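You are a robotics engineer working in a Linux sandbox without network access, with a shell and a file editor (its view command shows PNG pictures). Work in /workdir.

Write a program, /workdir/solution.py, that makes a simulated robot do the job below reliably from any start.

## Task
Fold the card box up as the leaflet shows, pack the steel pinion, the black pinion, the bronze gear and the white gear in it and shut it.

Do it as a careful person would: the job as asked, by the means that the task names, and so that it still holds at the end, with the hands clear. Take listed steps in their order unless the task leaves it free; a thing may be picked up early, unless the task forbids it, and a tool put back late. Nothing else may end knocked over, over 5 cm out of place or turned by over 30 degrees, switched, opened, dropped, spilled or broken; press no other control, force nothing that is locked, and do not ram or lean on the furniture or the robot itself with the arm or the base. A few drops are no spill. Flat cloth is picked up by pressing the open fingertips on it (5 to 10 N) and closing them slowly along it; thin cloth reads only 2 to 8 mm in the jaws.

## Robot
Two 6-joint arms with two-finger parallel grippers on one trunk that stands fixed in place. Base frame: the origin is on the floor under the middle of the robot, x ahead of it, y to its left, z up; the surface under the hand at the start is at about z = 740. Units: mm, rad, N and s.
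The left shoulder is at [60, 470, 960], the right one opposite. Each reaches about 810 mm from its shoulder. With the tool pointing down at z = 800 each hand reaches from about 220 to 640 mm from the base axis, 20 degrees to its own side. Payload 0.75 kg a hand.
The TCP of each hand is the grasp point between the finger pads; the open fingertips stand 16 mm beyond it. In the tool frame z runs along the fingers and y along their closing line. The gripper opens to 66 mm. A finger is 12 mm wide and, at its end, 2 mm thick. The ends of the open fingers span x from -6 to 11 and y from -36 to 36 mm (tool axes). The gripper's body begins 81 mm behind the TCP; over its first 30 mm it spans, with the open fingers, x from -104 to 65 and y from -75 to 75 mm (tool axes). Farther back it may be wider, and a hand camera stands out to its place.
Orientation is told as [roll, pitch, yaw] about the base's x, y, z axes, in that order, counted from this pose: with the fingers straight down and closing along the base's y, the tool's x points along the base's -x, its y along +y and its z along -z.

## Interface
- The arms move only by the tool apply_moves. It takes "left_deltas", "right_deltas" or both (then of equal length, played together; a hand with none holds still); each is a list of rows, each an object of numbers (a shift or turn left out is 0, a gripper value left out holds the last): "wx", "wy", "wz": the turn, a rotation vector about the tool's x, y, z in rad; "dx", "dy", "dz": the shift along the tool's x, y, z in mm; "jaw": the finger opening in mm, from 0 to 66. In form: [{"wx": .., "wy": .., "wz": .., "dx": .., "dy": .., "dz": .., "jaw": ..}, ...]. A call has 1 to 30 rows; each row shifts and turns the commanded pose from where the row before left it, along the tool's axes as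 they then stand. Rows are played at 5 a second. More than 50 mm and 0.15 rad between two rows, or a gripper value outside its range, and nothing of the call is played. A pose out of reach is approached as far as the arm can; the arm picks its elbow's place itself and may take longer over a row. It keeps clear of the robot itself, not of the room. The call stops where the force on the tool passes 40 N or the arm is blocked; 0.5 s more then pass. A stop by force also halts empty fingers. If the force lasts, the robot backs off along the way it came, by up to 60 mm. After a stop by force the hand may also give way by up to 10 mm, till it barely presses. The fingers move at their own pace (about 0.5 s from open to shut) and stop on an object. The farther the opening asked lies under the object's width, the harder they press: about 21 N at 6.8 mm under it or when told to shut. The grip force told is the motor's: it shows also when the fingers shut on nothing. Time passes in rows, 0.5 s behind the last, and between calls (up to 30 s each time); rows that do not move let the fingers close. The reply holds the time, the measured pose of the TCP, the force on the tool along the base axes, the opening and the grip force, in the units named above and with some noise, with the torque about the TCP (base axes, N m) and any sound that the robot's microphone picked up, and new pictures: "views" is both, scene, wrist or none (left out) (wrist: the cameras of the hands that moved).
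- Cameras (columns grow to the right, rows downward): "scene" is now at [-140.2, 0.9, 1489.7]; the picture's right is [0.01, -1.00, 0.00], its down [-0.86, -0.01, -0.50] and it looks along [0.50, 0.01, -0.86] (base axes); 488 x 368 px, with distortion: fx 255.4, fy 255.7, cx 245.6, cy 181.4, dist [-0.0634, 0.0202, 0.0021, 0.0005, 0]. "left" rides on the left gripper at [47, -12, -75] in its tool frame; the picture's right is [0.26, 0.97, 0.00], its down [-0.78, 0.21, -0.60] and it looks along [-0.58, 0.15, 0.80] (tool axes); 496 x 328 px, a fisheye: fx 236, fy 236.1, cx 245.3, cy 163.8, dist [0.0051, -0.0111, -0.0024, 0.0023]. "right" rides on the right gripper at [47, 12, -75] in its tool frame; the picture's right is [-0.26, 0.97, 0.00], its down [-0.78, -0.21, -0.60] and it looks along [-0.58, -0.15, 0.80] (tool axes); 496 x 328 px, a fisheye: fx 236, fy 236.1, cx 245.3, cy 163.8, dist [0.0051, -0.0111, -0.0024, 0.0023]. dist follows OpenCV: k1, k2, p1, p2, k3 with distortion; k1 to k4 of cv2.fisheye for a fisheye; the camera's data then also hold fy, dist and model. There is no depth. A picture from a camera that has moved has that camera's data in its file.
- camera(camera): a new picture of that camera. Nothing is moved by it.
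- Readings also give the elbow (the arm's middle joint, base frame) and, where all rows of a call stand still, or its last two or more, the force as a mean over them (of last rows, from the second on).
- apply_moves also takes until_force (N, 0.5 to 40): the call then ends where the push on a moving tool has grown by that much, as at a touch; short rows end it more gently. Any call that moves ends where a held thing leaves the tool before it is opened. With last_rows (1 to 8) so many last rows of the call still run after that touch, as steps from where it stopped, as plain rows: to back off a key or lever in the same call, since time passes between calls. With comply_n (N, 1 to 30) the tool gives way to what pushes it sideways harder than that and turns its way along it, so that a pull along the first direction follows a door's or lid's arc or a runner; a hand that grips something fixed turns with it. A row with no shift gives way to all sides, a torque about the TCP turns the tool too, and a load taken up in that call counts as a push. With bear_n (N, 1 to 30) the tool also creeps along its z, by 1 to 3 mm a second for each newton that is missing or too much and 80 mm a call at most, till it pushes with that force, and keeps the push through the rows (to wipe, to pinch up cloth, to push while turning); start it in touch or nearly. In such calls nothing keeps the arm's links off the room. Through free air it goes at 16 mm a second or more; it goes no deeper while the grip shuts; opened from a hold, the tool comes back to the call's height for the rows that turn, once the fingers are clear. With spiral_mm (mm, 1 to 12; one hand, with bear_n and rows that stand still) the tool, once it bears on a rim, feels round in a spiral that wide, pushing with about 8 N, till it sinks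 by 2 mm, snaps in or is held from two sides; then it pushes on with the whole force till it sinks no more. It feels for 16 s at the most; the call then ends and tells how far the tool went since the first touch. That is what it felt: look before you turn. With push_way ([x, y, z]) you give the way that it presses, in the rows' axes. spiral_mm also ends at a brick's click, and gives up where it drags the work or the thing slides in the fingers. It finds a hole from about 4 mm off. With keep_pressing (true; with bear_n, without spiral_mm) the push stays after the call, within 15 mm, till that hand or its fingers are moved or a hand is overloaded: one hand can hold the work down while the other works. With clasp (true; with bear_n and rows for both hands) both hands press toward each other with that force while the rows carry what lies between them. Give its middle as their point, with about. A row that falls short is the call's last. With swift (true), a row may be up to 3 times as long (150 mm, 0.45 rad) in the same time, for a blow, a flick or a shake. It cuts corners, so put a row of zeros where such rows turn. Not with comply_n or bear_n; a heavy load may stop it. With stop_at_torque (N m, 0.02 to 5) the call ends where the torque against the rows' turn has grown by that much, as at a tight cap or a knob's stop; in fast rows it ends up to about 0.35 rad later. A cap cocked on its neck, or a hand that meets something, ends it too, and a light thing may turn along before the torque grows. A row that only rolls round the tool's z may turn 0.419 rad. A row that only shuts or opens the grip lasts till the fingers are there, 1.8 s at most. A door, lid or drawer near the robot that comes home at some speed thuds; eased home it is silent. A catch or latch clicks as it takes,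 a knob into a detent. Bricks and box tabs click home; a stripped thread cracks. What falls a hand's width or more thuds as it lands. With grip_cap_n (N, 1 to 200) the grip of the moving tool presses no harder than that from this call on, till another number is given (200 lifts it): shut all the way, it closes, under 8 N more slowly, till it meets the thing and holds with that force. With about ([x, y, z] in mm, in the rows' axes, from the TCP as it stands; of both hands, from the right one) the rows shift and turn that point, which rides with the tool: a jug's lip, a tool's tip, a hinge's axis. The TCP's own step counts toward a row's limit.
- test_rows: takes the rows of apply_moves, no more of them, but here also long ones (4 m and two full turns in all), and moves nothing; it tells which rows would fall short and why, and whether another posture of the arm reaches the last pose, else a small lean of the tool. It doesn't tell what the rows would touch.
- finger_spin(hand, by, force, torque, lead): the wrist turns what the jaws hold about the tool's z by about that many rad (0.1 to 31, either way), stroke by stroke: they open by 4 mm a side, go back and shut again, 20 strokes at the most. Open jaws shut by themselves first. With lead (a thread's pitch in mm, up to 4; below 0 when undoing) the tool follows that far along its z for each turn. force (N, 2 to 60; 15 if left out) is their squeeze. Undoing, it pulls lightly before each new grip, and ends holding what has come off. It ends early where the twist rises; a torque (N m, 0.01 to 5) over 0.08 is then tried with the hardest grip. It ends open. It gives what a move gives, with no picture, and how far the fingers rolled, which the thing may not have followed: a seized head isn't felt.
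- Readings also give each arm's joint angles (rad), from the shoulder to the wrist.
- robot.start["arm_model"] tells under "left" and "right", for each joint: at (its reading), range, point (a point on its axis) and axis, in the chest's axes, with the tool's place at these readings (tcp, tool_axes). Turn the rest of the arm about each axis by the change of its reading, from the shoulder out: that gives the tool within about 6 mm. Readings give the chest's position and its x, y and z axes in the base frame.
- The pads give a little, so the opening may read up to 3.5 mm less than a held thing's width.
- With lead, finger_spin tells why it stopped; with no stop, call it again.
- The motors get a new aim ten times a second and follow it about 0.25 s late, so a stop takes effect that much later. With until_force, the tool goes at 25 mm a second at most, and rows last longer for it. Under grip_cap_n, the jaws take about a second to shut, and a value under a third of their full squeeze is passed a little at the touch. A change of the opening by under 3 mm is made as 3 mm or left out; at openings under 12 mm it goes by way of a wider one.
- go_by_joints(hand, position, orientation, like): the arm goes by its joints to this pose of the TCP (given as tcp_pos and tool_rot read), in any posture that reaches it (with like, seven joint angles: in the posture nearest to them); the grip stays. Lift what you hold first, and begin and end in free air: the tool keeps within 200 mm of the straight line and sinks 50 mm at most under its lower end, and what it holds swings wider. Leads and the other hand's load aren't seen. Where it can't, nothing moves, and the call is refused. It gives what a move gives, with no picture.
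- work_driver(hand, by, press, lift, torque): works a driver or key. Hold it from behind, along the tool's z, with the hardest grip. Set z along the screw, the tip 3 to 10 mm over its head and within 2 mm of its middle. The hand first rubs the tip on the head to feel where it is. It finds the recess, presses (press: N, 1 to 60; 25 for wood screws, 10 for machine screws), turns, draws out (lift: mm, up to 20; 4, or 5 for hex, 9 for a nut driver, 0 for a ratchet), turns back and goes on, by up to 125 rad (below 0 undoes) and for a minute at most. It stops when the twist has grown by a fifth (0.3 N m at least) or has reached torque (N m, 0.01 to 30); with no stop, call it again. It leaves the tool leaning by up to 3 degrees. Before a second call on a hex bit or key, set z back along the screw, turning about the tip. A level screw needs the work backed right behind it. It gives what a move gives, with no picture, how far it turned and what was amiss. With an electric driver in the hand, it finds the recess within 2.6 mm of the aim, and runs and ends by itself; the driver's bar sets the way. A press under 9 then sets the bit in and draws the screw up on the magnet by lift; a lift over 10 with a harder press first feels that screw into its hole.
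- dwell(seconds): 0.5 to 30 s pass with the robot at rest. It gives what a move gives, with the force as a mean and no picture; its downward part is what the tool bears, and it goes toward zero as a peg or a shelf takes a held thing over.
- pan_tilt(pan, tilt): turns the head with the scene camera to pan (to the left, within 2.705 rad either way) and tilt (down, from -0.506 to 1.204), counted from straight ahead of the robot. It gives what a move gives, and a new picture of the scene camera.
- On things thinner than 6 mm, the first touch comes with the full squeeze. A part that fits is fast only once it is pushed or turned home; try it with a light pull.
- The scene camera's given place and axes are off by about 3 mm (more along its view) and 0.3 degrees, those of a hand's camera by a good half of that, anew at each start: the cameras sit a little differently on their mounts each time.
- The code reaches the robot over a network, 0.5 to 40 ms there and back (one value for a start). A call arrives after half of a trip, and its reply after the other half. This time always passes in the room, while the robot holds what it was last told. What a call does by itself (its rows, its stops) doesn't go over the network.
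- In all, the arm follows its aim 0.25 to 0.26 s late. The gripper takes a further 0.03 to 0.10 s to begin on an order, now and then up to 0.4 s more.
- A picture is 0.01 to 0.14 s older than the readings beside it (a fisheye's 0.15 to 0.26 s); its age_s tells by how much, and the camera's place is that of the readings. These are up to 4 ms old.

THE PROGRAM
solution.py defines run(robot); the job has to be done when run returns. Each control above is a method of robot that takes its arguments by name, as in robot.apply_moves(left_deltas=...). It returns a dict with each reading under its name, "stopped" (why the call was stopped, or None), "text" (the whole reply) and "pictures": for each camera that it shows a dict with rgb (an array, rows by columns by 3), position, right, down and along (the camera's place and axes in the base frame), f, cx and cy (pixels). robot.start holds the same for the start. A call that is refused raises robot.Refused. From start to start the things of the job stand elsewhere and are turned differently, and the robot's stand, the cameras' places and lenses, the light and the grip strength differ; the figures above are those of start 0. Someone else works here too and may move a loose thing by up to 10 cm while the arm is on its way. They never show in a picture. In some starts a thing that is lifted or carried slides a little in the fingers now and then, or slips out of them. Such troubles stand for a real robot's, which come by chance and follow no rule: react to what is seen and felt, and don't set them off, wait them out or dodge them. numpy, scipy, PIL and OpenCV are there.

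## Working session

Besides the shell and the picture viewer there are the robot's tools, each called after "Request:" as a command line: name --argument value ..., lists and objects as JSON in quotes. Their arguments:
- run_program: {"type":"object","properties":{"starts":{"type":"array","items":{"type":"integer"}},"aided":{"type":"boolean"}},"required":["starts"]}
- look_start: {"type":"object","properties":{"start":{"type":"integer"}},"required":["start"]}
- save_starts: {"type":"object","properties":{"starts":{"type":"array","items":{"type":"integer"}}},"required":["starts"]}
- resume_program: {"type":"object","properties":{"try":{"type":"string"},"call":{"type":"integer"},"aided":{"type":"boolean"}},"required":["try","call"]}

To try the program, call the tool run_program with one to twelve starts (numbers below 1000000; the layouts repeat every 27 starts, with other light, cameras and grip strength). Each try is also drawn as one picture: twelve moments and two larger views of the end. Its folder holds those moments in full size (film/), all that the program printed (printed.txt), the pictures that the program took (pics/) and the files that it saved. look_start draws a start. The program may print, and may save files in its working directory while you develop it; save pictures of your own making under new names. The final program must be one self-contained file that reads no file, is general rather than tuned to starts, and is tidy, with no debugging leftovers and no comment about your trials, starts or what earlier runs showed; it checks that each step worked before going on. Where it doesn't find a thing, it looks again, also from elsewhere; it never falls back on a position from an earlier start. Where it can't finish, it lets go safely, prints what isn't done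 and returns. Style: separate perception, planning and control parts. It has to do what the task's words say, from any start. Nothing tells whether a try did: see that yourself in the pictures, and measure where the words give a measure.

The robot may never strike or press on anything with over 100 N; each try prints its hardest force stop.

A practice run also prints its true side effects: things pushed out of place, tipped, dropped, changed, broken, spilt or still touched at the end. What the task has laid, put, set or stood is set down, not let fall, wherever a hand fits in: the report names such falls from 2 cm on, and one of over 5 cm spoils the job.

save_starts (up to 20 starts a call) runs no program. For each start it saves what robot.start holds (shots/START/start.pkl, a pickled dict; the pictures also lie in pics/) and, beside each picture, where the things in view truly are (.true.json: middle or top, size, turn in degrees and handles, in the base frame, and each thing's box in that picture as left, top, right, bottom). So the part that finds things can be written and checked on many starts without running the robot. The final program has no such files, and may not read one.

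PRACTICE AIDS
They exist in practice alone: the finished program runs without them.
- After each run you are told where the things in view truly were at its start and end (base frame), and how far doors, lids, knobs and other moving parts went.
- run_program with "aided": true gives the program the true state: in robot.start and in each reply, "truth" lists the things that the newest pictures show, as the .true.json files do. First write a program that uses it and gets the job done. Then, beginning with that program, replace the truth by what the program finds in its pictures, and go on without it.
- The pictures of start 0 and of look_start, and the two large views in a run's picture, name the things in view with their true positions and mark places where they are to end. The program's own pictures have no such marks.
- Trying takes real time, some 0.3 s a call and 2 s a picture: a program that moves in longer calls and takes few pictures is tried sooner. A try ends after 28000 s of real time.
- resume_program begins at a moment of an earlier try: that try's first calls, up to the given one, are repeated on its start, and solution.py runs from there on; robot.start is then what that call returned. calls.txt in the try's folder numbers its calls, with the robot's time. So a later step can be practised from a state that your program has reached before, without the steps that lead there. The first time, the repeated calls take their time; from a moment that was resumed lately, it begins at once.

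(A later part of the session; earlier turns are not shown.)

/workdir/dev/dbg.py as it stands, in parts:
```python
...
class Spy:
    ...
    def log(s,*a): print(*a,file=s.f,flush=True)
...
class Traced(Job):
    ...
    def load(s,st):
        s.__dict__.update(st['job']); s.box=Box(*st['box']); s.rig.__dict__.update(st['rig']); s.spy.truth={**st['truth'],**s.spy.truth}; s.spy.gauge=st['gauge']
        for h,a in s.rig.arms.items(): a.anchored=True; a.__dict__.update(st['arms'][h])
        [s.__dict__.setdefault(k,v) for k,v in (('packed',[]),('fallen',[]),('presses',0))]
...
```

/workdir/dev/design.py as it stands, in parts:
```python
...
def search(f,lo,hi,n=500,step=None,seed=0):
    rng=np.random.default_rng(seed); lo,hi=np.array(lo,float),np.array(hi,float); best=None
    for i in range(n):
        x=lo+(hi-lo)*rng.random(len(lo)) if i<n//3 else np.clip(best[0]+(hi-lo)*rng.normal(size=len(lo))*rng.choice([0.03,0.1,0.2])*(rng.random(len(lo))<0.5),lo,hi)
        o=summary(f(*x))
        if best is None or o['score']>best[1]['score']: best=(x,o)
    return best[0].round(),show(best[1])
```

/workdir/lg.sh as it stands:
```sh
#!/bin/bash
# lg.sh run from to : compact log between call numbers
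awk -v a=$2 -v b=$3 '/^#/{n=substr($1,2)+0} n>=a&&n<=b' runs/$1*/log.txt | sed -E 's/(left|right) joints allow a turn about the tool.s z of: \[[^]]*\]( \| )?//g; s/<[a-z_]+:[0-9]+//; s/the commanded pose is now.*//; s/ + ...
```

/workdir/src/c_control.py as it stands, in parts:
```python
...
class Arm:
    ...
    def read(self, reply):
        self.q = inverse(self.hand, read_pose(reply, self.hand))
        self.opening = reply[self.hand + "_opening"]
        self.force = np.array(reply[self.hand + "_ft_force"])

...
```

```bash
cd /workdir && awk '/shutting the lid/{f=1} f' runs/066_start22/log.txt | cut -c1-230 | head -36; echo ------; awk '/shutting the lid/{f=1} f' runs/066_start19/log.txt | cut -c1-230 | head -40
```

```text
== 584 t1092 shutting the lid
#585 approach:1169<lower_lid:1623  L(0,313,107) e(-1,-1,-3) F(-7,0,3) j55 R(2,-117,75) e(2,-1,-5) F(-6,-4,4) j0  
#586 approach:1170<lower_lid:1623 pic scene  
#587 lower_lid:1624<shut:1649  L(-1,253,77) e(-2,-2,-3) F(-6,2,5) j55 R(1,-86,37) e(0,-3,-5) F(-6,-7,5) j0  
#588 lower_lid:1624<shut:1649  L(3,254,82) e(2,0,2) F(-2,0,-6) j55 R(1,-86,38) e(0,-1,-4) F(8,4,-3) j0  
#589 lower_lid:1624<shut:1649  L(-1,255,79) e(-2,2,-1) F(2,-1,4) j55 R(0,-86,43) e(-1,0,1) F(8,5,-3) j0 box(358,19,0,0) st(387,53,752,0) bl(327,53,752,0) br(390,-6,752,0) wh(328,-3,752,0) 
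#590 lower_lid:1624<shut:1649  L(4,252,83) e(3,0,3) F(-2,1,-6) j55  
#591 lower_lid:1624<shut:1649  L(-3,252,74) e(-4,0,-6) F(3,-1,3) j55  
#592 lower_lid:1625<shut:1649  L(-1,86,70) e(-1,2,-4) F(-6,7,4) j55 Bk=90 Lid=14 fB=90 
#593 lower_lid:1627<shut:1649  L(-1,68,63) e(-1,3,-2) F(-7,18,7) j57 R(-2,-85,45) e(-1,1,3) F(2,-9,-7) j0 Lid=39 fB=96 
#594 lower_lid:1627<shut:1649  L(-1,70,65) e(4,6,2) F(-4,20,-0) j57 R(-1,-85,46) e(1,0,4) F(2,-11,-6) j0 box(362,18,0,0) nW=84 fB=108 st(392,51,752,0) bl(332,52,752,0) br(394,-9,752,0) wh(331,-5,752,0) 
#595 lower_lid:1627<shut:1649  L(-1,72,67) e(8,8,6) F(-7,26,5) j56 R(-1,-85,46) e(3,-2,4) F(4,-13,-6) j0 box(366,16,-2,0) fB=112 st(397,48,752,0) bl(336,50,752,0) br(397,-11,752,0) wh(335,-6,752,0) 
#596 lower_lid:1627<shut:1649  L(-2,72,71) e(12,8,12) F(-7,32,11) j52 R(-1,-85,45) e(5,-4,3) F(3,-16,-5) j0 box(369,14,-2,0) nW=82 st(400,46,752,0) bl(340,49,752,0) br(399,-14,752,0) wh(337,-8,752,0) 
#597 lower_lid:1628<shut:1649  L(-6,86,60) e(3,2,2) F(2,2,7) j54 R(3,-103,70) e(-1,0,0) F(8,6,-8) j0 box(362,-6,-3,0) Lid=36 fB=93 st(394,26,752,0) bl(333,29,752,0) br(392,-35,752,0) wh(330,-28,752,0) 
#598 tuck_flap:1634<shut:1650  R(-2,-12,116) e(5,-2,3) F(-9,-14,6) j66 box(367,-24,2,0) Bk=83 Lid=16 Fl=148 fB=89 st(395,10,752,0) bl(335,9,752,0) br(399,-51,752,0) wh(336,-48,752,0) 
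#599 tuck_flap:1634<shut:1650  R(-2,-10,116) e(5,-1,2) F(2,-4,13) j66  
#600 tuck_flap:1634<shut:1650  R(-3,-10,116) e(4,-1,2) F(2,-8,12) j66  
#601 tuck_flap:1634<shut:1650  R(-4,-10,117) e(3,-1,3) F(-1,-13,12) j66  
#602 tuck_flap:1634<shut:1650  R(-3,-8,115) e(3,1,2) F(10,0,14) j66 Bk=81 Fl=149 
#603 tuck_flap:1636<shut:1650  R(-4,-7,113) e(2,1,7) F(16,11,11) j57 Lid=19 Fl=144 br(397,-52,753,0) wh(335,-50,752,0) 
#604 tuck_flap:1637<shut:1650  R(-15,9,92) e(-10,6,-8) F(9,12,-4) j36 box(365,-26,1,0) Fl=101 st(393,8,752,0) bl(333,7,752,0) 
#605 tuck_flap:1638<shut:1650  R(-12,0,66) e(-6,5,-3) F(1,1,5) j39 Bk=79 Lid=30 Fl=105 
#606 tuck_flap:1639<shut:1650  R(-3,4,74) e(2,-2,-4) F(-10,-16,2) j10 Bk=84 Lid=7 Fl=164 
#607 shut:1651<close:1074  R(-6,17,51) e(0,-3,-6) F(2,2,5) j10 box(366,-43,2,0) Bk=68 Lid=17 Fl=91 st(395,-9,752,0) bl(334,-10,752,0) br(398,-69,752,0) wh(336,-67,752,0) 
#608 shut:1652<close:1074  L(-4,126,54) e(-1,4,-5) F(-5,5,0) j53 R(-6,17,51) e(0,-3,-6) F(-6,-8,-1) j10  
#609 shut:1652<close:1074 dwell L(-3,124,56) e(0,2,-3) F(-4,2,-1) j53 R(-5,18,52) e(1,-2,-5) F(-4,-5,-0) j10 Bk=70 
#610 shut:1654<close:1074  L(2,180,106) e(2,-2,-3) F(8,-5,-5) j53 Bk=49 Lid=18 fB=87 
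#611 let_go:1203<close:1074  L(1,181,106) e(1,0,-2) F(7,-5,-6) j53  
#612 let_go:1205<close:1074  L(-45,562,174) e(-2,-1,4) F(10,1,-1) j66 Bk=45 
#613 let_go:1203<close:1074  R(-5,19,53) e(1,-1,-4) F(-1,-2,-1) j10  
#614 let_go:1205<close:1074  R(-94,-474,167) e(-2,2,-3) F(7,-1,-3) j66  
#615 look:1151<close:1074 pic scene  
#616 inspect:1141<look:1161  R(-121,-40,124) e(0,0,-5) F(-2,-10,1) j66  
#617 inspect:1141<look:1161 pic right  
#618 inspect:1142<look:1161  R(-92,-474,166) e(1,2,-4) F(-8,2,-2) j66  
   LOOK (370,-42,2.1) err(0.1,-1.4,-0.5) Fr=90 Rim=89 In=90 Bk=44 Lid=20 Fl=65[-26] fS=91 fW=79[-7?] fB=90 fF=82[-8?] nS=86[-4] nW=88[+7] nB=88 nF=87 
------
== 547 t1054 shutting the lid
#548 approach:1169<lower_lid:1623  L(0,318,106) e(0,3,-4) F(-6,-1,4) j56 R(0,-119,81) e(1,-3,1) F(-6,-5,3) j0  
#549 approach:1170<lower_lid:1623 pic scene  
#550 lower_lid:1624<shut:1649  L(-4,255,73) e(-3,0,-5) F(-4,2,4) j56 R(1,-87,42) e(1,-3,-0) F(-7,-8,4) j0  
#551 lower_lid:1624<shut:1649  L(-1,252,82) e(0,0,3) F(-1,-1,-8) j56 R(0,-86,42) e(1,1,0) F(-7,-7,4) j0 box(360,17,0,0) st(326,53,752,0) bl(396,55,752,0) br(392,-7,752,0) wh(329,-6,752,0) 
#552 lower_lid:1624<shut:1649  L(-3,252,78) e(-2,0,-1) F(-8,1,4) j56  
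#553 lower_lid:1625<shut:1649  L(-1,79,72) e(0,-1,-1) F(-6,7,6) j56 Bk=90 Lid=21 fB=90 nB=90 
#554 lower_lid:1627<shut:1649  L(-1,66,67) e(2,2,1) F(-10,24,10) j56 R(0,-86,42) e(0,2,-0) F(-5,-16,1) j0 Lid=38 fB=98 nB=98 
#555 lower_lid:1627<shut:1649  L(0,64,63) e(2,2,-0) F(-1,15,-3) j56 R(-1,-85,42) e(0,1,-0) F(2,-11,-2) j0 Lid=46 nW=88 fB=109 nB=109 
#556 lower_lid:1627<shut:1649  L(-1,61,61) e(2,1,0) F(0,14,-3) j56 R(-1,-86,42) e(0,1,-0) F(0,-10,-3) j0 Lid=54 fW=88 bl(398,54,752,0) wh(331,-7,753,0) 
#557 lower_lid:1627<shut:1649  L(-1,60,59) e(2,1,-0) F(1,12,-3) j54 R(-1,-86,42) e(0,1,0) F(1,-12,-2) j0 Lid=62 
#558 lower_lid:1628<shut:1649  L(-1,62,57) e(1,2,-1) F(0,2,4) j54 R(-2,-125,69) e(0,3,-1) F(7,5,-7) j0 Lid=64 fB=93 nB=93 br(393,-9,752,0) 
#559 tuck_flap:1634<shut:1650  R(1,-55,113) e(2,-2,-1) F(2,1,3) j63 fB=92 nB=92 
#560 tuck_flap:1634<shut:1650  R(0,-54,111) e(1,0,-2) F(9,9,-2) j63  
#561 tuck_flap:1636<shut:1650  R(-1,-52,106) e(1,1,-0) F(12,16,-0) j57  
#562 tuck_flap:1637<shut:1650  R(-3,-39,101) e(-1,3,1) F(10,8,-1) j37 Lid=67 Fl=123 fB=90 nB=90 
#563 tuck_flap:1638<shut:1650  R(-4,-47,72) e(-2,4,2) F(1,1,4) j37 Lid=78 Fl=119 
#564 tuck_flap:1639<shut:1650  R(7,-61,74) e(12,-18,-4) F(-11,-30,4) j13 box(365,19,0,0) Bk=87 Lid=86 Fl=91 st(330,54,752,0) bl(401,57,752,0) br(397,-6,752,0) wh(334,-5,752,0) 
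#565 shut:1651<close:1074  R(-2,-47,56) e(3,-3,-1) F(0,-1,4) j10 Bk=89 Lid=92 Fl=88 bl(399,56,752,0) wh(333,-7,752,0) 
#566 shut:1652<close:1074  L(-4,62,55) e(0,3,-4) F(-1,3,-2) j54 R(-2,-45,56) e(3,-2,-1) F(-1,-2,-1) j10 box(364,16,1,0) st(329,52,752,0) br(396,-8,752,0) 
#567 shut:1652<close:1074 dwell L(-5,62,55) e(-1,2,-3) F(0,2,-2) j54 R(-2,-44,57) e(3,-2,0) F(0,-1,-1) j10 st(329,50,752,0) bl(399,54,752,0) wh(333,-9,752,0) 
#568 shut:1654<close:1074  L(-2,118,106) e(1,-2,-3) F(8,-5,-5) j53  
#569 let_go:1203<close:1074  L(-3,119,106) e(0,-1,-3) F(8,-6,-6) j53  
#570 let_go:1205<close:1074  L(-65,503,169) e(-4,-2,-1) F(5,0,-4) j66  
#571 let_go:1203<close:1074  R(-3,-43,57) e(2,-1,1) F(0,0,-0) j10  
#572 let_go:1205<close:1074  R(-76,-533,174) e(0,2,4) F(1,2,-7) j66  
#573 look:1151<close:1074 pic scene  
#574 inspect:1141<look:1161  R(-121,-42,129) e(1,1,-1) F(-3,-12,1) j66  
#575 inspect:1141<look:1161 pic right  
#576 inspect:1142<look:1161  R(-76,-534,169) e(0,1,-1) F(-8,4,-2) j66  
   LOOK (367,15,0.9) err(-0.0,-0.8,-0.1) Fr=90 Rim=90 In=90 Bk=89 Lid=91 Fl=87 fS=92 fW=88 fB=88 fF=83[-7?] nS=90 nW=88 nB=87 nF=87 
end
== 576 t1120 end
```

```bash
cd /workdir && cat > tmp/q1.py <<'E'
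import glob,pickle,re,sys
import numpy as np
for r in sorted(glob.glob('runs/06[56]_start*')):
    L=open(r+'/log.txt').read().split('\n')
    k=[i for i,l in enumerate(L) if l.startswith('==') and 'shutting' in l]
    if not k: continue
    n=int(L[k[0]].split()[1]); st=pickle.load(open(r+'/state_%03d.pkl'%n,'rb')); T=st['truth']
    a=lambda s:T['card box '+s]['now']
    print(r[5:],'nW %.1f fW %.1f nS %.1f fS %.1f nB %.1f fB %.1f Bk %.0f Lid %.0f Fl %.0f'%tuple(map(a,('left lid wing','right lid wing','left side','right side','left back ear','right back ear','back wall','lid','lid flap'))),end=' | ')
    o=[]
    for l in L[k[0]:k[0]+22]:
        if re.search(r'shut:\d+|lower_lid',l.split(' L(')[0]) and 'Lid=' in l: o.append(re.search(r'Lid=(-?\d+)',l).group(1)+''.join(re.findall(r' [nf]W=\d+',l)).replace(' ','/'))
    print(' '.join(o))
E
python3 tmp/q1.py; ls runs/066_start229/film runs/066_start229/pics | tail -30
```

```text
065_start0 nW 85.9 fW 84.5 nS 90.3 fS 89.9 nB 87.0 fB 85.7 Bk 35 Lid 8 Fl 62 | 18 39 46/fW=87/nW=88 55 63 65 67 78 93
065_start144 nW 85.8 fW 85.0 nS 90.1 fS 89.8 nB 86.6 fB 86.4 Bk 34 Lid 7 Fl 62 | 16 40 48/fW=87/nW=88 56 64 66 69 79 94
065_start172 nW 85.4 fW 85.5 nS 90.2 fS 89.8 nB 86.5 fB 85.3 Bk 33 Lid -0 Fl 63 | 9 37 45/nW=87 52/fW=88 60 62 68 71 78 95
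065_start201 nW 86.0 fW 85.6 nS 90.2 fS 89.9 nB 86.8 fB 85.8 Bk 34 Lid 7 Fl 62 | 18 38 47 55/fW=88/nW=88 63 66 67 78 91
065_start258 nW 85.9 fW 85.5 nS 90.0 fS 89.8 nB 86.6 fB 85.2 Bk 32 Lid 6 Fl 63 | 14 40 48/fW=87 56/nW=88 64 68 80 93
065_start29 nW 86.2 fW 84.9 nS 89.9 fS 89.9 nB 85.5 fB 85.6 Bk 33 Lid 4 Fl 63 | 14 39 48/fW=87 56/nW=88 64 65 68 78 95
065_start314 nW 85.6 fW 85.3 nS 90.0 fS 90.0 nB 86.7 fB 86.7 Bk 34 Lid 7 Fl 63 | 14 38 46/fW=87/nW=87 54 62 64 70 81 93
065_start58 nW 86.2 fW 85.4 nS 90.1 fS 90.1 nB 86.5 fB 88.3 Bk 36 Lid 6 Fl 61 | 16 42 50/fW=88/nW=88 57 64 70 80 93
065_start87 nW 85.5 fW 85.7 nS 90.1 fS 89.8 nB 86.7 fB 85.6 Bk 34 Lid 6 Fl 62 | 18 39 47/nW=88 55/fW=88 63 66 69 79 93
066_start11 nW 86.0 fW 85.4 nS 89.9 fS 89.9 nB 87.5 fB 86.0 Bk 33 Lid 7 Fl 63 | 16 39 48/fW=87 56/nW=88 64 68 79 85 91
066_start115 nW 85.1 fW 85.4 nS 89.9 fS 90.0 nB 87.1 fB 86.1 Bk 34 Lid 7 Fl 62 | 17 39 47/fW=87/nW=87 54 62 65 67 78 82 92
066_start18 nW 86.1 fW 85.7 nS 90.0 fS 90.0 nB 86.5 fB 85.8 Bk 33 Lid 4 Fl 63 | 15 40 48/fW=88 56/nW=88 64 67 70 82 86 93
066_start19 nW 85.7 fW 85.2 nS 90.2 fS 89.8 nB 86.8 fB 86.3 Bk 34 Lid 7 Fl 63 | 21 38 46/nW=88 54/fW=88 62 64 67 78 86 92
066_start21 nW 88.0 fW 85.1 nS 90.1 fS 89.9 nB 86.6 fB 86.3 Bk 33 Lid -0 Fl 63 | 8 40 47/fW=87 55 63 66 67 81 86 92
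066_start22 nW 85.3 fW 85.6 nS 90.3 fS 90.2 nB 86.3 fB 86.2 Bk 36 Lid 4 Fl 62 | 14 39 36 16 19 30
066_start229 nW 84.7 fW 85.4 nS 90.3 fS 89.7 nB 86.2 fB 85.3 Bk 34 Lid 7 Fl 62 | 13 39 34 16 18 21 19 30
066_start23 nW 86.9 fW 85.3 nS 90.1 fS 89.9 nB 86.5 fB 86.6 Bk 32 Lid 8 Fl 63 | 22 42/fW=87 50 59 67 72 80 93
066_start25 nW 86.0 fW 86.1 nS 89.9 fS 89.9 nB 86.6 fB 85.9 Bk 33 Lid 7 Fl 63 | 15 40 48 56/fW=88/nW=88 64 70 81 86 94
066_start26 nW 86.6 fW 84.6 nS 89.8 fS 89.9 nB 86.5 fB 87.3 Bk 32 Lid 8 Fl 63 | 21 41 49/fW=88 57 66 71 79 85 91
066_start286 nW 85.7 fW 85.6 nS 90.2 fS 90.1 nB 86.7 fB 85.7 Bk 33 Lid 6 Fl 63 | 16 41 49/fW=88/nW=88 57 65 71 82 85 92
585_right.json
585_right.png
602_scene.json
602_scene.png
604_scene.json
604_scene.png
634_scene.json
634_scene.png
636_right.json
636_right.png
639_scene.json
639_scene.png
647_scene.json
647_scene.png
649_scene.json
649_scene.png
671_scene.json
671_scene.png
673_right.json
673_right.png
676_scene.json
676_scene.png
683_scene.json
683_scene.png
685_scene.json
685_scene.png
704_scene.json
704_scene.png
706_right.json
706_right.png
```

```bash
cd /workdir && for r in 229 21; do awk '/== .*folding the near wing/{f=1} /== .*folding the flap/{f=0} f' runs/066_start$r/log.txt | grep -E "twist|LOOK|fold_wing:15[0-9][0-9]  L|!!" | sed -E 's/<[a-z_]+:[0-9]+//' | cut -c1-190; echo; done
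```

```text
#426 fold_wing:1587  L(-113,203,119) e(-3,2,-0) F(-6,6,3) j50  
#427 fold_wing:1587  L(-110,201,118) e(0,0,-1) F(-7,5,1) j50  
#428 twist:1444  L(-108,201,118) e(1,-1,-1) F(-5,6,2) j2  
#429 twist:1448  L(-53,188,131) e(-4,3,-2) F(-15,6,1) j2 box(359,14,0,0) Lid=10 Fl=-14 nW=141 
#430 twist:1448  L(-51,190,130) e(-4,3,-2) F(-14,7,2) j2 Fl=-28 nW=147 
#431 twist:1449  L(-51,190,130) e(-4,3,-2) F(-4,3,0) j2 R(-4,8,5) e(-1,-1,-0) F(2,4,26) j0 Lid=8 
#432 twist:1449 dwell L(-51,190,130) e(-3,2,-1) F(-3,1,-1) j2 R(-4,8,5) e(-1,-2,-0) F(0,1,25) j0 Lid=6 
#433 twist:1450  L(-79,179,142) e(-1,3,-1) F(11,-7,-5) j2 Fl=-14 nW=85 
#434 twist:1452  L(-80,179,143) e(-1,3,1) F(7,-4,-3) j26  
#435 fold_wing:1589  L(-80,246,216) e(-2,2,0) F(0,-1,-7) j26 Bk=42 
   LOOK (361,13,-0.2) err(-0.6,-1.4,-0.3) Fr=88 Rim=90 In=90[+3?] Bk=39 Lid=7 Fl=-17[-4] fS=91 fB=87 fF=83[-7?] nS=87[-4?] nW=85 nB=87 nF=87 
#446 fold_wing:1587  L(111,201,117) e(0,0,-1) F(-10,3,3) j52  
#447 twist:1444  L(112,201,117) e(1,0,-1) F(-5,3,4) j2 Bk=39 
#448 twist:1448  L(51,186,133) e(-2,2,-2) F(10,-9,-5) j2 Lid=7 Fl=-18 fW=143 
#449 twist:1448  L(50,187,131) e(-2,2,-2) F(11,-9,-6) j2 Fl=-27 fW=148 
#450 twist:1449  L(50,187,131) e(-2,2,-2) F(0,-1,-2) j2 R(-2,9,6) e(-1,0,0) F(1,3,22) j0 Lid=5 
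#451 twist:1449 dwell L(50,188,131) e(-2,2,-2) F(-1,-2,-3) j2 R(-2,9,6) e(-2,-1,-0) F(1,2,24) j0 box(358,13,0,0) 
#452 twist:1450  L(81,180,140) e(-2,5,-3) F(-13,6,1) j2 fW=86 
#453 twist:1452  L(82,180,140) e(-1,5,-3) F(-4,2,-0) j26  
#454 fold_wing:1589  L(83,245,215) e(-1,3,-2) F(-1,-1,-7) j26 Fl=-14 
   LOOK (359,13,0.2) err(-0.2,-0.8,0.2) Fr=88 Rim=90 In=90[+3?] Bk=39 Lid=6 Fl=-19[-5] fS=91 fW=88 fB=87 fF=83[-7?] nS=87[-4?] nW=85 nB=87 nF=87 

#420 fold_wing:1587  L(-108,202,115) e(0,1,-3) F(-7,5,1) j50  
#421 fold_wing:1587  L(-107,200,123) e(1,-1,5) F(9,-3,-4) j50  
#422 fold_wing:1587  L(-110,203,112) e(-1,2,-6) F(-1,-1,2) j50  
#423 fold_wing:1587  L(-109,201,123) e(0,-1,4) F(4,0,-6) j50  
#424 fold_wing:1587  L(-108,203,114) e(0,1,-4) F(-2,-1,4) j50  
#425 twist:1444  L(-109,203,114) e(-1,1,-4) F(-2,1,1) j2 Bk=38 
#426 twist:1448  L(-55,187,130) e(-4,2,-3) F(-16,6,3) j2 Lid=10 Fl=-20 nW=143 
#427 twist:1448  L(-53,190,128) e(-4,3,-3) F(-16,8,2) j2 Fl=-34 nW=149 
#428 twist:1449  L(-53,190,128) e(-4,3,-3) F(-4,3,-0) j2 R(0,7,5) e(0,-1,-1) F(-3,-3,26) j0  
#429 twist:1449 dwell L(-54,190,128) e(-3,2,-2) F(-2,1,1) j2 R(-1,7,5) e(1,-1,-1) F(-1,-2,26) j0 Lid=7 
#430 twist:1450  L(-79,180,140) e(2,4,-1) F(9,-3,-2) j2 Fl=-17 nW=87 
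#431 twist:1452  L(-81,176,143) e(0,1,2) F(8,-6,-0) j26 Bk=40 
#432 fold_wing:1589  L(-82,244,215) e(0,1,-0) F(0,-1,-8) j26  
   LOOK (364,14,-1.7) err(1.5,0.5,-0.7) Fr=89 Rim=90 In=90 Bk=34[-5] Lid=4[+6] Fl=-23[-6] fS=92 fB=88 fF=84[-5?] nS=90 nW=58[-28] nB=87 nF=86[-4?] 
#443 fold_wing:1587  L(-93,192,128) e(-2,1,-3) F(-6,5,3) j50  
#444 fold_wing:1587  L(-90,191,134) e(1,-1,3) F(-1,0,-8) j50  
#445 fold_wing:1587  L(-92,192,127) e(0,0,-4) F(2,0,4) j50  
#446 fold_wing:1587  L(-91,192,134) e(1,0,4) F(7,-4,-4) j50  
#447 fold_wing:1587  L(-92,191,127) e(-1,0,-4) F(1,1,3) j50  
#448 twist:1444  L(-94,191,126) e(-2,-1,-5) F(-2,0,3) j3 Bk=34 nW=68 
#449 twist:1448  L(-45,178,132) e(2,-3,-3) F(-7,-1,-4) j2 Lid=2 Fl=-20 nW=141 
#450 twist:1448  L(-44,179,131) e(2,-3,-3) F(-8,-1,-4) j2 Fl=-26 nW=144 
#451 twist:1449  L(-44,179,131) e(2,-3,-3) F(6,-7,-6) j2 R(0,6,6) e(-1,0,-0) F(2,5,25) j0  
#452 twist:1449 dwell L(-43,180,131) e(2,-3,-3) F(2,-7,-7) j2 R(0,6,6) e(-1,0,-0) F(2,5,26) j0 box(362,17,-1,0) 
#453 twist:1450  L(-77,182,137) e(-2,2,-2) F(5,-6,-2) j2 Lid=-10 nW=90 
#454 twist:1452  L(-75,181,139) e(0,1,-1) F(4,-4,-3) j26 Lid=-2 nW=88 
#455 fold_wing:1589  L(-75,252,211) e(0,1,1) F(-1,-1,-7) j26 Bk=40 Fl=-17 
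   LOOK (364,16,-1.8) err(1.2,-1.1,-0.8) Fr=90 Rim=90 In=90 Bk=35[-5] Lid=3[+5] Fl=-17 fS=92 fB=88 fF=84[-6?] nS=90 nW=85 nB=87 nF=85[-4?] 
#466 fold_wing:1587  L(113,215,99) e(-1,1,-3) F(-11,3,4) j50  
#467 fold_wing:1587  L(115,214,103) e(1,0,0) F(14,-2,-5) j50  
#468 twist:1444  L(115,214,104) e(1,0,1) F(11,-1,0) j2 Bk=38 
#469 twist:1448  L(47,179,136) e(-4,-3,-1) F(4,-4,1) j2 Lid=11 Fl=-19 fW=141 
#470 twist:1448  L(45,183,134) e(-2,-1,-1) F(5,-4,1) j2 Lid=9 Fl=-27 fW=145 
#471 twist:1449  L(46,183,134) e(-2,-2,-1) F(0,1,5) j2 R(0,5,5) e(1,-1,-1) F(-2,-2,25) j0  
#472 twist:1449 dwell L(45,184,134) e(-1,-1,-1) F(-1,1,3) j2 R(0,6,5) e(1,-1,-1) F(0,0,26) j0 Lid=6 fW=147 
#473 twist:1450  L(79,189,136) e(3,6,-4) F(-12,6,1) j2 box(363,15,-3,0) Bk=44 fW=85 
#474 twist:1452  L(78,187,137) e(2,4,-4) F(-11,4,-1) j26 Bk=41 
#475 fold_wing:1589  L(76,254,208) e(1,0,-2) F(-2,0,-6) j26 Fl=-17 
   LOOK (365,15,-3.2) err(1.3,-0.4,-0.3) Fr=89 Rim=90 In=90 Bk=36[-4] Lid=2[+5] Fl=-21[-4] fS=91 fW=87 fB=88 fF=85[-5?] nS=90 nW=85 nB=87 nF=85[-5?] 
```

```bash
cd /workdir && awk '/== .*packing/{f=1} f' runs/066_start8/log.txt | sed -E 's/<[a-z_]+:[0-9]+//' | grep -v "let_go\|LOOK" | cut -c1-170 | sed -n 28,130p; grep -o "st([0-9,-]*)" runs/066_start8/log.txt | uniq | tr '\n' ' '
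```

```text
#520 put:1271  R(-29,-20,21) e(0,2,-0) F(1,0,-8) j23 bl(329,0,759,1) 
#521 put:1271  R(-31,-23,21) e(-1,-1,-0) F(8,13,-7) j23 bl(328,-3,760,1) 
#522 put:1274  R(-31,-25,14) e(-1,-2,-1) F(1,4,6) j23 bl(327,-4,753,0) 
#523 put:1275  R(-29,-24,16) e(2,1,1) F(-1,-2,-6) j35  
#524 put:1276  R(-29,-24,85) e(1,-1,-0) F(0,0,-6) j35  
#527 look:1151 pic scene  
== 527 t1010 packing the gears
#528 pick:1250  L(202,465,76) e(-1,2,1) F(-15,-1,1) j66  
#529 pick:1250 pic left  
#530 pick:1255  L(202,465,19) e(-2,2,1) F(4,0,4) j56 st(534,537,749,0) 
#531 pick:1255  L(202,463,18) e(-1,0,0) F(-12,-2,4) j56  
#532 pick:1256  L(204,463,18) e(1,0,0) F(-7,0,3) j31  
#533 pick:1257  L(201,463,9) e(-3,0,-4) F(4,1,4) j31  
#534 pick:1258  L(200,463,9) e(0,0,-0) F(2,0,-5) j0  
!!  no gear is in the fingers
#537 look:1151 pic scene  
== 537 t1024 packing the gears
#538 pick:1250  R(197,-511,74) e(-1,2,-2) F(-13,1,1) j66  
#539 pick:1250 pic right  
#540 pick:1255  R(195,-510,16) e(-1,2,-1) F(2,0,4) j56  
#541 pick:1255  R(197,-513,18) e(0,-1,-0) F(-11,3,2) j56  
#542 pick:1256  R(197,-513,18) e(1,-1,0) F(-8,2,3) j31  
#543 pick:1257  R(195,-513,11) e(-1,-1,-2) F(2,1,8) j30  
#544 pick:1258  R(195,-514,11) e(0,0,-0) F(5,0,-5) j24  
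#545 put:1271  R(-31,34,16) e(-1,-1,-6) F(2,1,3) j24 br(327,54,754,0) 
#546 put:1271  R(-31,33,15) e(-2,-2,-6) F(11,17,-7) j24  
#547 put:1271  R(-28,35,22) e(1,1,0) F(0,0,-8) j24 br(330,56,760,0) 
#548 put:1274  R(-29,33,14) e(1,-2,-1) F(2,2,4) j24 br(329,53,753,0) 
#549 put:1275  R(-26,37,22) e(3,5,8) F(-1,-2,-6) j35  
#550 put:1276  R(-27,35,88) e(3,1,3) F(-1,1,-5) j35  
#553 look:1151 pic scene  
== 553 t1051 packing the gears
#554 inspect:1141  R(-41,-130,270) e(0,1,-3) F(-12,-11,-6) j66  
#555 inspect:1141 pic right  
#556 inspect:1142  R(-67,-538,169) e(-3,2,-1) F(0,0,5) j66  
#557 inspect:1141  L(88,297,274) e(-3,1,0) F(-17,6,-7) j66  
#558 inspect:1141 pic left  
#559 inspect:1142  L(-60,502,174) e(-2,2,4) F(1,0,5) j66  
#560 inspect:1141  R(61,-272,270) e(0,1,-4) F(-14,-7,-6) j66  
#561 inspect:1141 pic right  
#562 inspect:1142  R(-65,-538,167) e(-1,2,-3) F(0,0,5) j66  
#563 inspect:1141  R(-88,-212,271) e(0,2,-3) F(-7,-6,-3) j66  
#564 inspect:1141 pic right  
#565 inspect:1142  R(-66,-537,166) e(-1,3,-4) F(1,0,5) j66  
!!  no gear is in sight
#566 look:1151 pic scene  
== 566 t1083 packing the gears
#567 inspect:1141  R(-39,-128,270) e(2,3,-4) F(-12,-12,-7) j66  
#568 inspect:1141 pic right  
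#569 inspect:1142  R(-67,-537,169) e(-2,3,-1) F(-1,2,4) j66  
#570 inspect:1141  L(90,297,275) e(-1,1,1) F(-16,5,-6) j66  
#571 inspect:1141 pic left  
#572 inspect:1142  L(-62,502,174) e(-4,2,4) F(1,-1,6) j66  
#573 inspect:1141  R(63,-271,271) e(2,3,-3) F(-14,-6,-6) j66  
#574 inspect:1141 pic right  
#575 inspect:1142  R(-65,-536,168) e(-1,4,-2) F(1,1,5) j66  
#576 inspect:1141  R(-87,-211,270) e(1,2,-3) F(-8,-7,-4) j66  
#577 inspect:1141 pic right  
#578 inspect:1142  R(-66,-538,166) e(-1,2,-4) F(0,1,5) j66  
#579 pick:1250  L(-72,406,76) e(-3,1,0) F(1,2,7) j66  
#580 pick:1250 pic left  
!!  the gear is no longer there
#583 look:1151 pic scene  
== 583 t1123 packing the gears
#584 inspect:1141  R(-40,-127,271) e(1,4,-3) F(-12,-12,-6) j66  
#585 inspect:1141 pic right  
#586 inspect:1142  R(-66,-537,166) e(-1,3,-4) F(1,1,5) j66  
#587 inspect:1141  L(90,298,275) e(-1,2,1) F(-18,6,-6) j66  
#588 inspect:1141 pic left  
#589 inspect:1142  L(-60,501,170) e(-2,1,-0) F(1,0,6) j66  
#590 inspect:1141  R(60,-271,269) e(-2,3,-5) F(-15,-7,-5) j66  
#591 inspect:1141 pic right  
#592 inspect:1142  R(-64,-538,168) e(1,2,-2) F(0,0,5) j66  
#593 inspect:1141  R(-89,-210,271) e(0,4,-3) F(-8,-7,-4) j66  
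#594 inspect:1141 pic right  
#595 inspect:1142  R(-66,-537,165) e(-2,2,-5) F(0,0,4) j66  
#596 pick:1250  L(-71,406,77) e(-4,1,2) F(2,1,5) j66  
#597 pick:1250 pic left  
!!  the gear is no longer there
#600 look:1151 pic scene  
== 600 t1162 packing the gears
#601 inspect:1141  R(-41,-128,271) e(0,2,-3) F(-11,-11,-6) j66  
#602 inspect:1141 pic right  
#603 inspect:1142  R(-65,-536,168) e(0,4,-2) F(1,0,5) j66  
#604 inspect:1141  L(90,298,274) e(0,2,-0) F(-18,6,-6) j66  
#605 inspect:1141 pic left  
#606 inspect:1142  L(-60,503,172) e(-2,3,2) F(1,0,5) j66  
#607 inspect:1141  R(63,-269,270) e(1,4,-4) F(-15,-7,-6) j66  
#608 inspect:1141 pic right  
#609 inspect:1142  R(-67,-536,167) e(-2,4,-3) F(0,1,5) j66  
#610 inspect:1141  R(-88,-209,270) e(0,4,-4) F(-9,-7,-4) j66  
#611 inspect:1141 pic right  
#612 inspect:1142  R(-66,-537,164) e(-1,3,-6) F(0,-1,5) j66  
!!  no gear is in sight
#613 look:1151 pic scene  
== 613 t1194 packing the gears
end
== 613 t1194 end
st(549,44,749,0) st(555,490,752,0) st(562,490,756,1) st(555,488,754,0) st(559,489,757,0) st(558,489,750,0) st(534,537,749,0) 
```

```bash
cd /workdir && ./lg.sh 066_start21 400 441 | sed -E 's/ (st|bl|br|wh)\([-0-9,]*\)//g'; echo; grep -h "LOOK" runs/065_start172/log.txt | tail -9 | cut -c1-150
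```

```text
#400 raise_back:1571  L(-3,321,27) e(-3,-2,-2) F(5,0,4) j66
#401 raise_back:1571  L(1,323,29) e(1,0,0) F(-5,0,-5) j66
#402 raise_back:1572  R(0,-82,31) e(0,0,0) F(11,12,-0) j8 box(360,13,0,9) Lid=-2
#403 raise_back:1573  L(1,279,27) e(0,-1,-2) F(-9,2,5) j66
#404 raise_back:1574  R(0,-78,30) e(2,-1,-0) F(-8,-12,17) j8 box(362,14,0,0) Lid=4
#405 raise_back:1576  L(0,12,211) e(1,2,-2) F(-11,13,-4) j28 Bk=90 Lid=21
#406 raise_back:1577  L(-1,11,211) e(1,2,-1) F(2,-2,-0) j28 R(0,-78,30) e(2,-1,-0) F(6,8,13) j8
#407 raise_back:1577 dwell R(0,-78,30) e(2,-1,-0) F(4,4,11) j8
#408 raise_back:1578  L(-1,178,199) e(1,1,0) F(8,-4,-2) j51 Lid=9
#409 raise_back:1579  L(-3,178,269) e(-1,2,1) F(-1,-1,-6) j51 Bk=40 Lid=7
#410 let_go:1203  L(-3,178,270) e(-1,2,2) F(-1,-2,-6) j51
#411 let_go:1205  L(-64,508,169) e(0,1,-1) F(2,0,5) j66
#412 let_go:1203  R(0,-78,29) e(1,-1,-1) F(-1,-2,-5) j22
#413 let_go:1205  R(-61,-532,172) e(1,2,2) F(6,0,-2) j66
   LOOK (363,13,-0.5) err(1.4,-0.4,-0.6) Fr=89 Rim=90 In=90 Bk=37 Lid=10 Fl=-1 fS=91 fB=87 fF=84[-6?] nS=90 nB=87 nF=87
== 414 t787 folding the near wing
#415 approach:1169  R(0,-31,107) e(-1,-1,-3) F(-9,-9,2) j0
#417 hold:1191  R(0,9,13) e(-1,-1,-3) F(-1,-2,4) j0
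#418 hold:1192  R(0,8,6) e(-1,-2,-1) F(-4,-6,14) j0
#419 hold:1193  R(0,7,6) e(0,0,-0) F(3,2,24) j0
#420 fold_wing:1587  L(-108,202,115) e(0,1,-3) F(-7,5,1) j50
#421 fold_wing:1587  L(-107,200,123) e(1,-1,5) F(9,-3,-4) j50
#422 fold_wing:1587  L(-110,203,112) e(-1,2,-6) F(-1,-1,2) j50
#423 fold_wing:1587  L(-109,201,123) e(0,-1,4) F(4,0,-6) j50
#424 fold_wing:1587  L(-108,203,114) e(0,1,-4) F(-2,-1,4) j50
#425 twist:1444  L(-109,203,114) e(-1,1,-4) F(-2,1,1) j2 Bk=38
#426 twist:1448  L(-55,187,130) e(-4,2,-3) F(-16,6,3) j2 Lid=10 Fl=-20 nW=143
#427 twist:1448  L(-53,190,128) e(-4,3,-3) F(-16,8,2) j2 Fl=-34 nW=149
#428 twist:1449  L(-53,190,128) e(-4,3,-3) F(-4,3,-0) j2 R(0,7,5) e(0,-1,-1) F(-3,-3,26) j0
#429 twist:1449 dwell L(-54,190,128) e(-3,2,-2) F(-2,1,1) j2 R(-1,7,5) e(1,-1,-1) F(-1,-2,26) j0 Lid=7
#430 twist:1450  L(-79,180,140) e(2,4,-1) F(9,-3,-2) j2 Fl=-17 nW=87
#431 twist:1452  L(-81,176,143) e(0,1,2) F(8,-6,-0) j26 Bk=40
#432 fold_wing:1589  L(-82,244,215) e(0,1,-0) F(0,-1,-8) j26
#433 let_go:1203  L(-81,244,216) e(1,1,0) F(0,-1,-7) j26
#434 let_go:1205  L(-73,505,169) e(0,0,-1) F(2,0,6) j66 Lid=-2
#435 let_go:1203  R(0,10,9) e(2,3,3) F(0,0,-3) j0
#436 let_go:1205  R(-52,-533,173) e(2,1,3) F(11,-2,0) j66
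   LOOK (364,14,-1.7) err(1.5,0.5,-0.7) Fr=89 Rim=90 In=90 Bk=34[-5] Lid=4[+6] Fl=-23[-6] fS=92 fB=88 fF=84[-5?] nS=90 nW=58[-28] nB=87 nF=86[-4?]
== 437 t836 folding the near wing
#438 approach:1169  R(-1,-32,108) e(-2,-2,-2) F(-8,-9,1) j0
#440 hold:1191  R(-2,5,11) e(-3,-5,-5) F(-7,-9,4) j0
#441 hold:1192  R(-1,6,6) e(-1,-2,-1) F(3,1,12) j0 box(364,16,-1,0)

   LOOK (360,15,-0.4) err(0.0,0.4,-0.2) Fr=89 Rim=90 In=90 Bk=38 Lid=8 Fl=-1 fS=91 fB=87 fF=83[-6?] nS=89 nB=87 nF=87[-3?] 
   LOOK (360,18,-0.0) err(-0.1,0.5,0.1) Fr=88 Rim=90 In=90 Bk=37 Lid=1[+4] Fl=-16 fS=90 fB=88 fF=83[-7?] nS=90 nW=86 nB=87 nF=87[-3] 
   LOOK (360,19,0.3) err(0.7,0.4,-0.6) Fr=88 Rim=90 In=90 Bk=37 Lid=1[+4] Fl=-19[-5] fS=90 fW=87 fB=88 fF=83[-6?] nS=90 nW=86 nB=87 nF=87[-3?] 
   LOOK (359,22,1.6) err(-0.1,0.1,-0.2) Fr=89 Rim=90 In=90 Bk=33 Fl=63 fS=90 fW=87 fB=88 fF=83[-6?] nS=90 nW=86 nB=87 nF=87[-3?] 
   LOOK (359,22,1.6) err(0.0,0.1,-0.3) Fr=89 Rim=90 In=90 Bk=33 Fl=63 fS=90 fW=88 fB=88 fF=83[-6?] nS=90 nW=86 nB=87 nF=87[-3?] 
   LOOK (359,22,1.6) err(-0.0,0.0,-0.2) Fr=89 Rim=90 In=90 Bk=33 Fl=63 fS=90 fW=88 fB=88 fF=83[-6?] nS=90 nW=86 nB=87 nF=87[-3?] 
   LOOK (359,22,1.6) err(0.0,-0.1,-0.3) Fr=89 Rim=90 In=90 Bk=33 Fl=63 fS=90 fW=88 fB=88 fF=83[-6?] nS=90 nW=86 nB=87 nF=87[-3?] 
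   LOOK (359,22,1.6) err(0.0,-0.1,-0.2) Fr=89 Rim=90 In=90 Bk=33 Fl=63 fS=90 fW=88 fB=88 fF=83[-6?] nS=90 nW=86 nB=87 nF=87[-3?] 
   LOOK (364,25,2.7) err(0.7,-0.8,-0.2) Fr=91 Rim=90 In=90 Bk=87 Lid=93 Fl=87 fS=92 fW=88 fB=88 fF=83[-6?] nS=90 nW=86 nB=87 nF=85[-4?] 
```

```bash
cd /workdir && ls runs/066_start8/pics | grep scene.png | tail -8; cat mont.py | head -20
```

```text
547_scene.png
564_scene.png
574_scene.png
590_scene.png
603_scene.png
620_scene.png
637_scene.png
650_scene.png
import sys, cv2, numpy as np, os
# usage: mont.py out cols scale rot180(0/1) files...
out=sys.argv[1]; cols=int(sys.argv[2]); s=float(sys.argv[3]); rot=int(sys.argv[4])
ims=[]
for f in sys.argv[5:]:
    im=cv2.imread(f)
    if rot and ('left' in os.path.basename(f) or 'right' in os.path.basename(f)): im=im[::-1,::-1]
    im=cv2.resize(im,None,fx=s,fy=s,interpolation=cv2.INTER_CUBIC if s>1 else cv2.INTER_AREA)
    cv2.putText(im,os.path.basename(f)[:-4],(3,14),0,0.5,(0,255,255),1)
    ims.append(im)
H=max(i.shape[0] for i in ims); W=max(i.shape[1] for i in ims)
ims=[cv2.copyMakeBorder(i,0,H-i.shape[0],0,W-i.shape[1],0) for i in ims]
while len(ims)%cols: ims.append(ims[0]*0)
cv2.imwrite(out,np.vstack([np.hstack(ims[r*cols:r*cols+cols]) for r in range(len(ims)//cols)]))
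```

```bash
cd /workdir && sed 's/(4 if part==.t. else 10)/45/' dev/dry.py > tmp/dry45.py && python3 tmp/dry45.py "near wing" | grep -A12 "near wing" | cut -c1-200 | tail -14;  python3 tmp/dry45.py "near wing" | grep "let_go" | cut -c1-200; python3 mont.py tmp/m.png 2 1.6 0 runs/066_start8/pics/547_scene.png runs/066_start8/pics/574_scene.png
```

```text
folding the near wing t 624 calls 241
   hold:1191<fold_wing:1586  | rt:floor=11 rB:floor=39 rB:Fr=29 rB:Rim=24 rB:In=23 rB:fS=28 rB:fF=30 rB:nS=28 rB:nF=30
   hold:1192<fold_wing:1586  | rt:floor=2 rB:floor=30 rB:Fr=21 rB:Rim=20 rB:In=20 rB:fS=19 rB:fF=23 rB:nS=19 rB:nF=23
   hold:1193<fold_wing:1586  | rt:floor=2 rB:floor=30 rB:Fr=21 rB:Rim=20 rB:In=20 rB:fS=19 rB:fF=23 rB:nS=19 rB:nF=23
   fold_wing:1587  | lt:Fl=34 lB:Fl=21 lt:nW=23 lt:Lid=30 lB:Lid=30 lB:nW=27
   twist:1444<fold_wing:1588  | lt:Lid=17 lB:Lid=16 lt:Fl=22 lB:Fl=13 lt:nW=0 lB:nW=9
   twist:1448<fold_wing:1588  | lt:Lid=6 lB:Lid=8 lt:Fl=5 lB:Fl=0 lt:nW=0 lB:nW=9
   twist:1448<fold_wing:1588  | lt:Lid=3 lB:Lid=5 lt:Fl=2 lB:Fl=0 lt:nW=29 lB:nW=39
   twist:1450<fold_wing:1588  | lt:Lid=8 lB:Lid=10 lt:Fl=7 lB:Fl=0 lt:nW=23 lB:nW=25
   twist:1452<fold_wing:1588  | lt:Lid=23 lB:Lid=24 lt:Fl=23 lB:Fl=19 lt:nW=22 lB:nW=24
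   fold_wing:1589  | lt:Lid=26 lB:Lid=39 lt:Fl=23 lB:Fl=21 lt:nW=25 lB:nW=44
   let_go:1203  | lt:Fl=41
   let_go:1205  | lt:Fl=41
   let_go:1203  | lt:Fl=41
   let_go:1205  | lt:Fl=41
   let_go:1203  | rt:floor=2 rB:floor=30 rB:Fr=21 rB:Rim=20 rB:In=20 rB:fS=19 rB:fF=23 rB:nS=19 rB:nF=23
   let_go:1205  | rB:Fr=45 rt:Rim=45 rB:Rim=40 rt:In=44 rB:In=40
```

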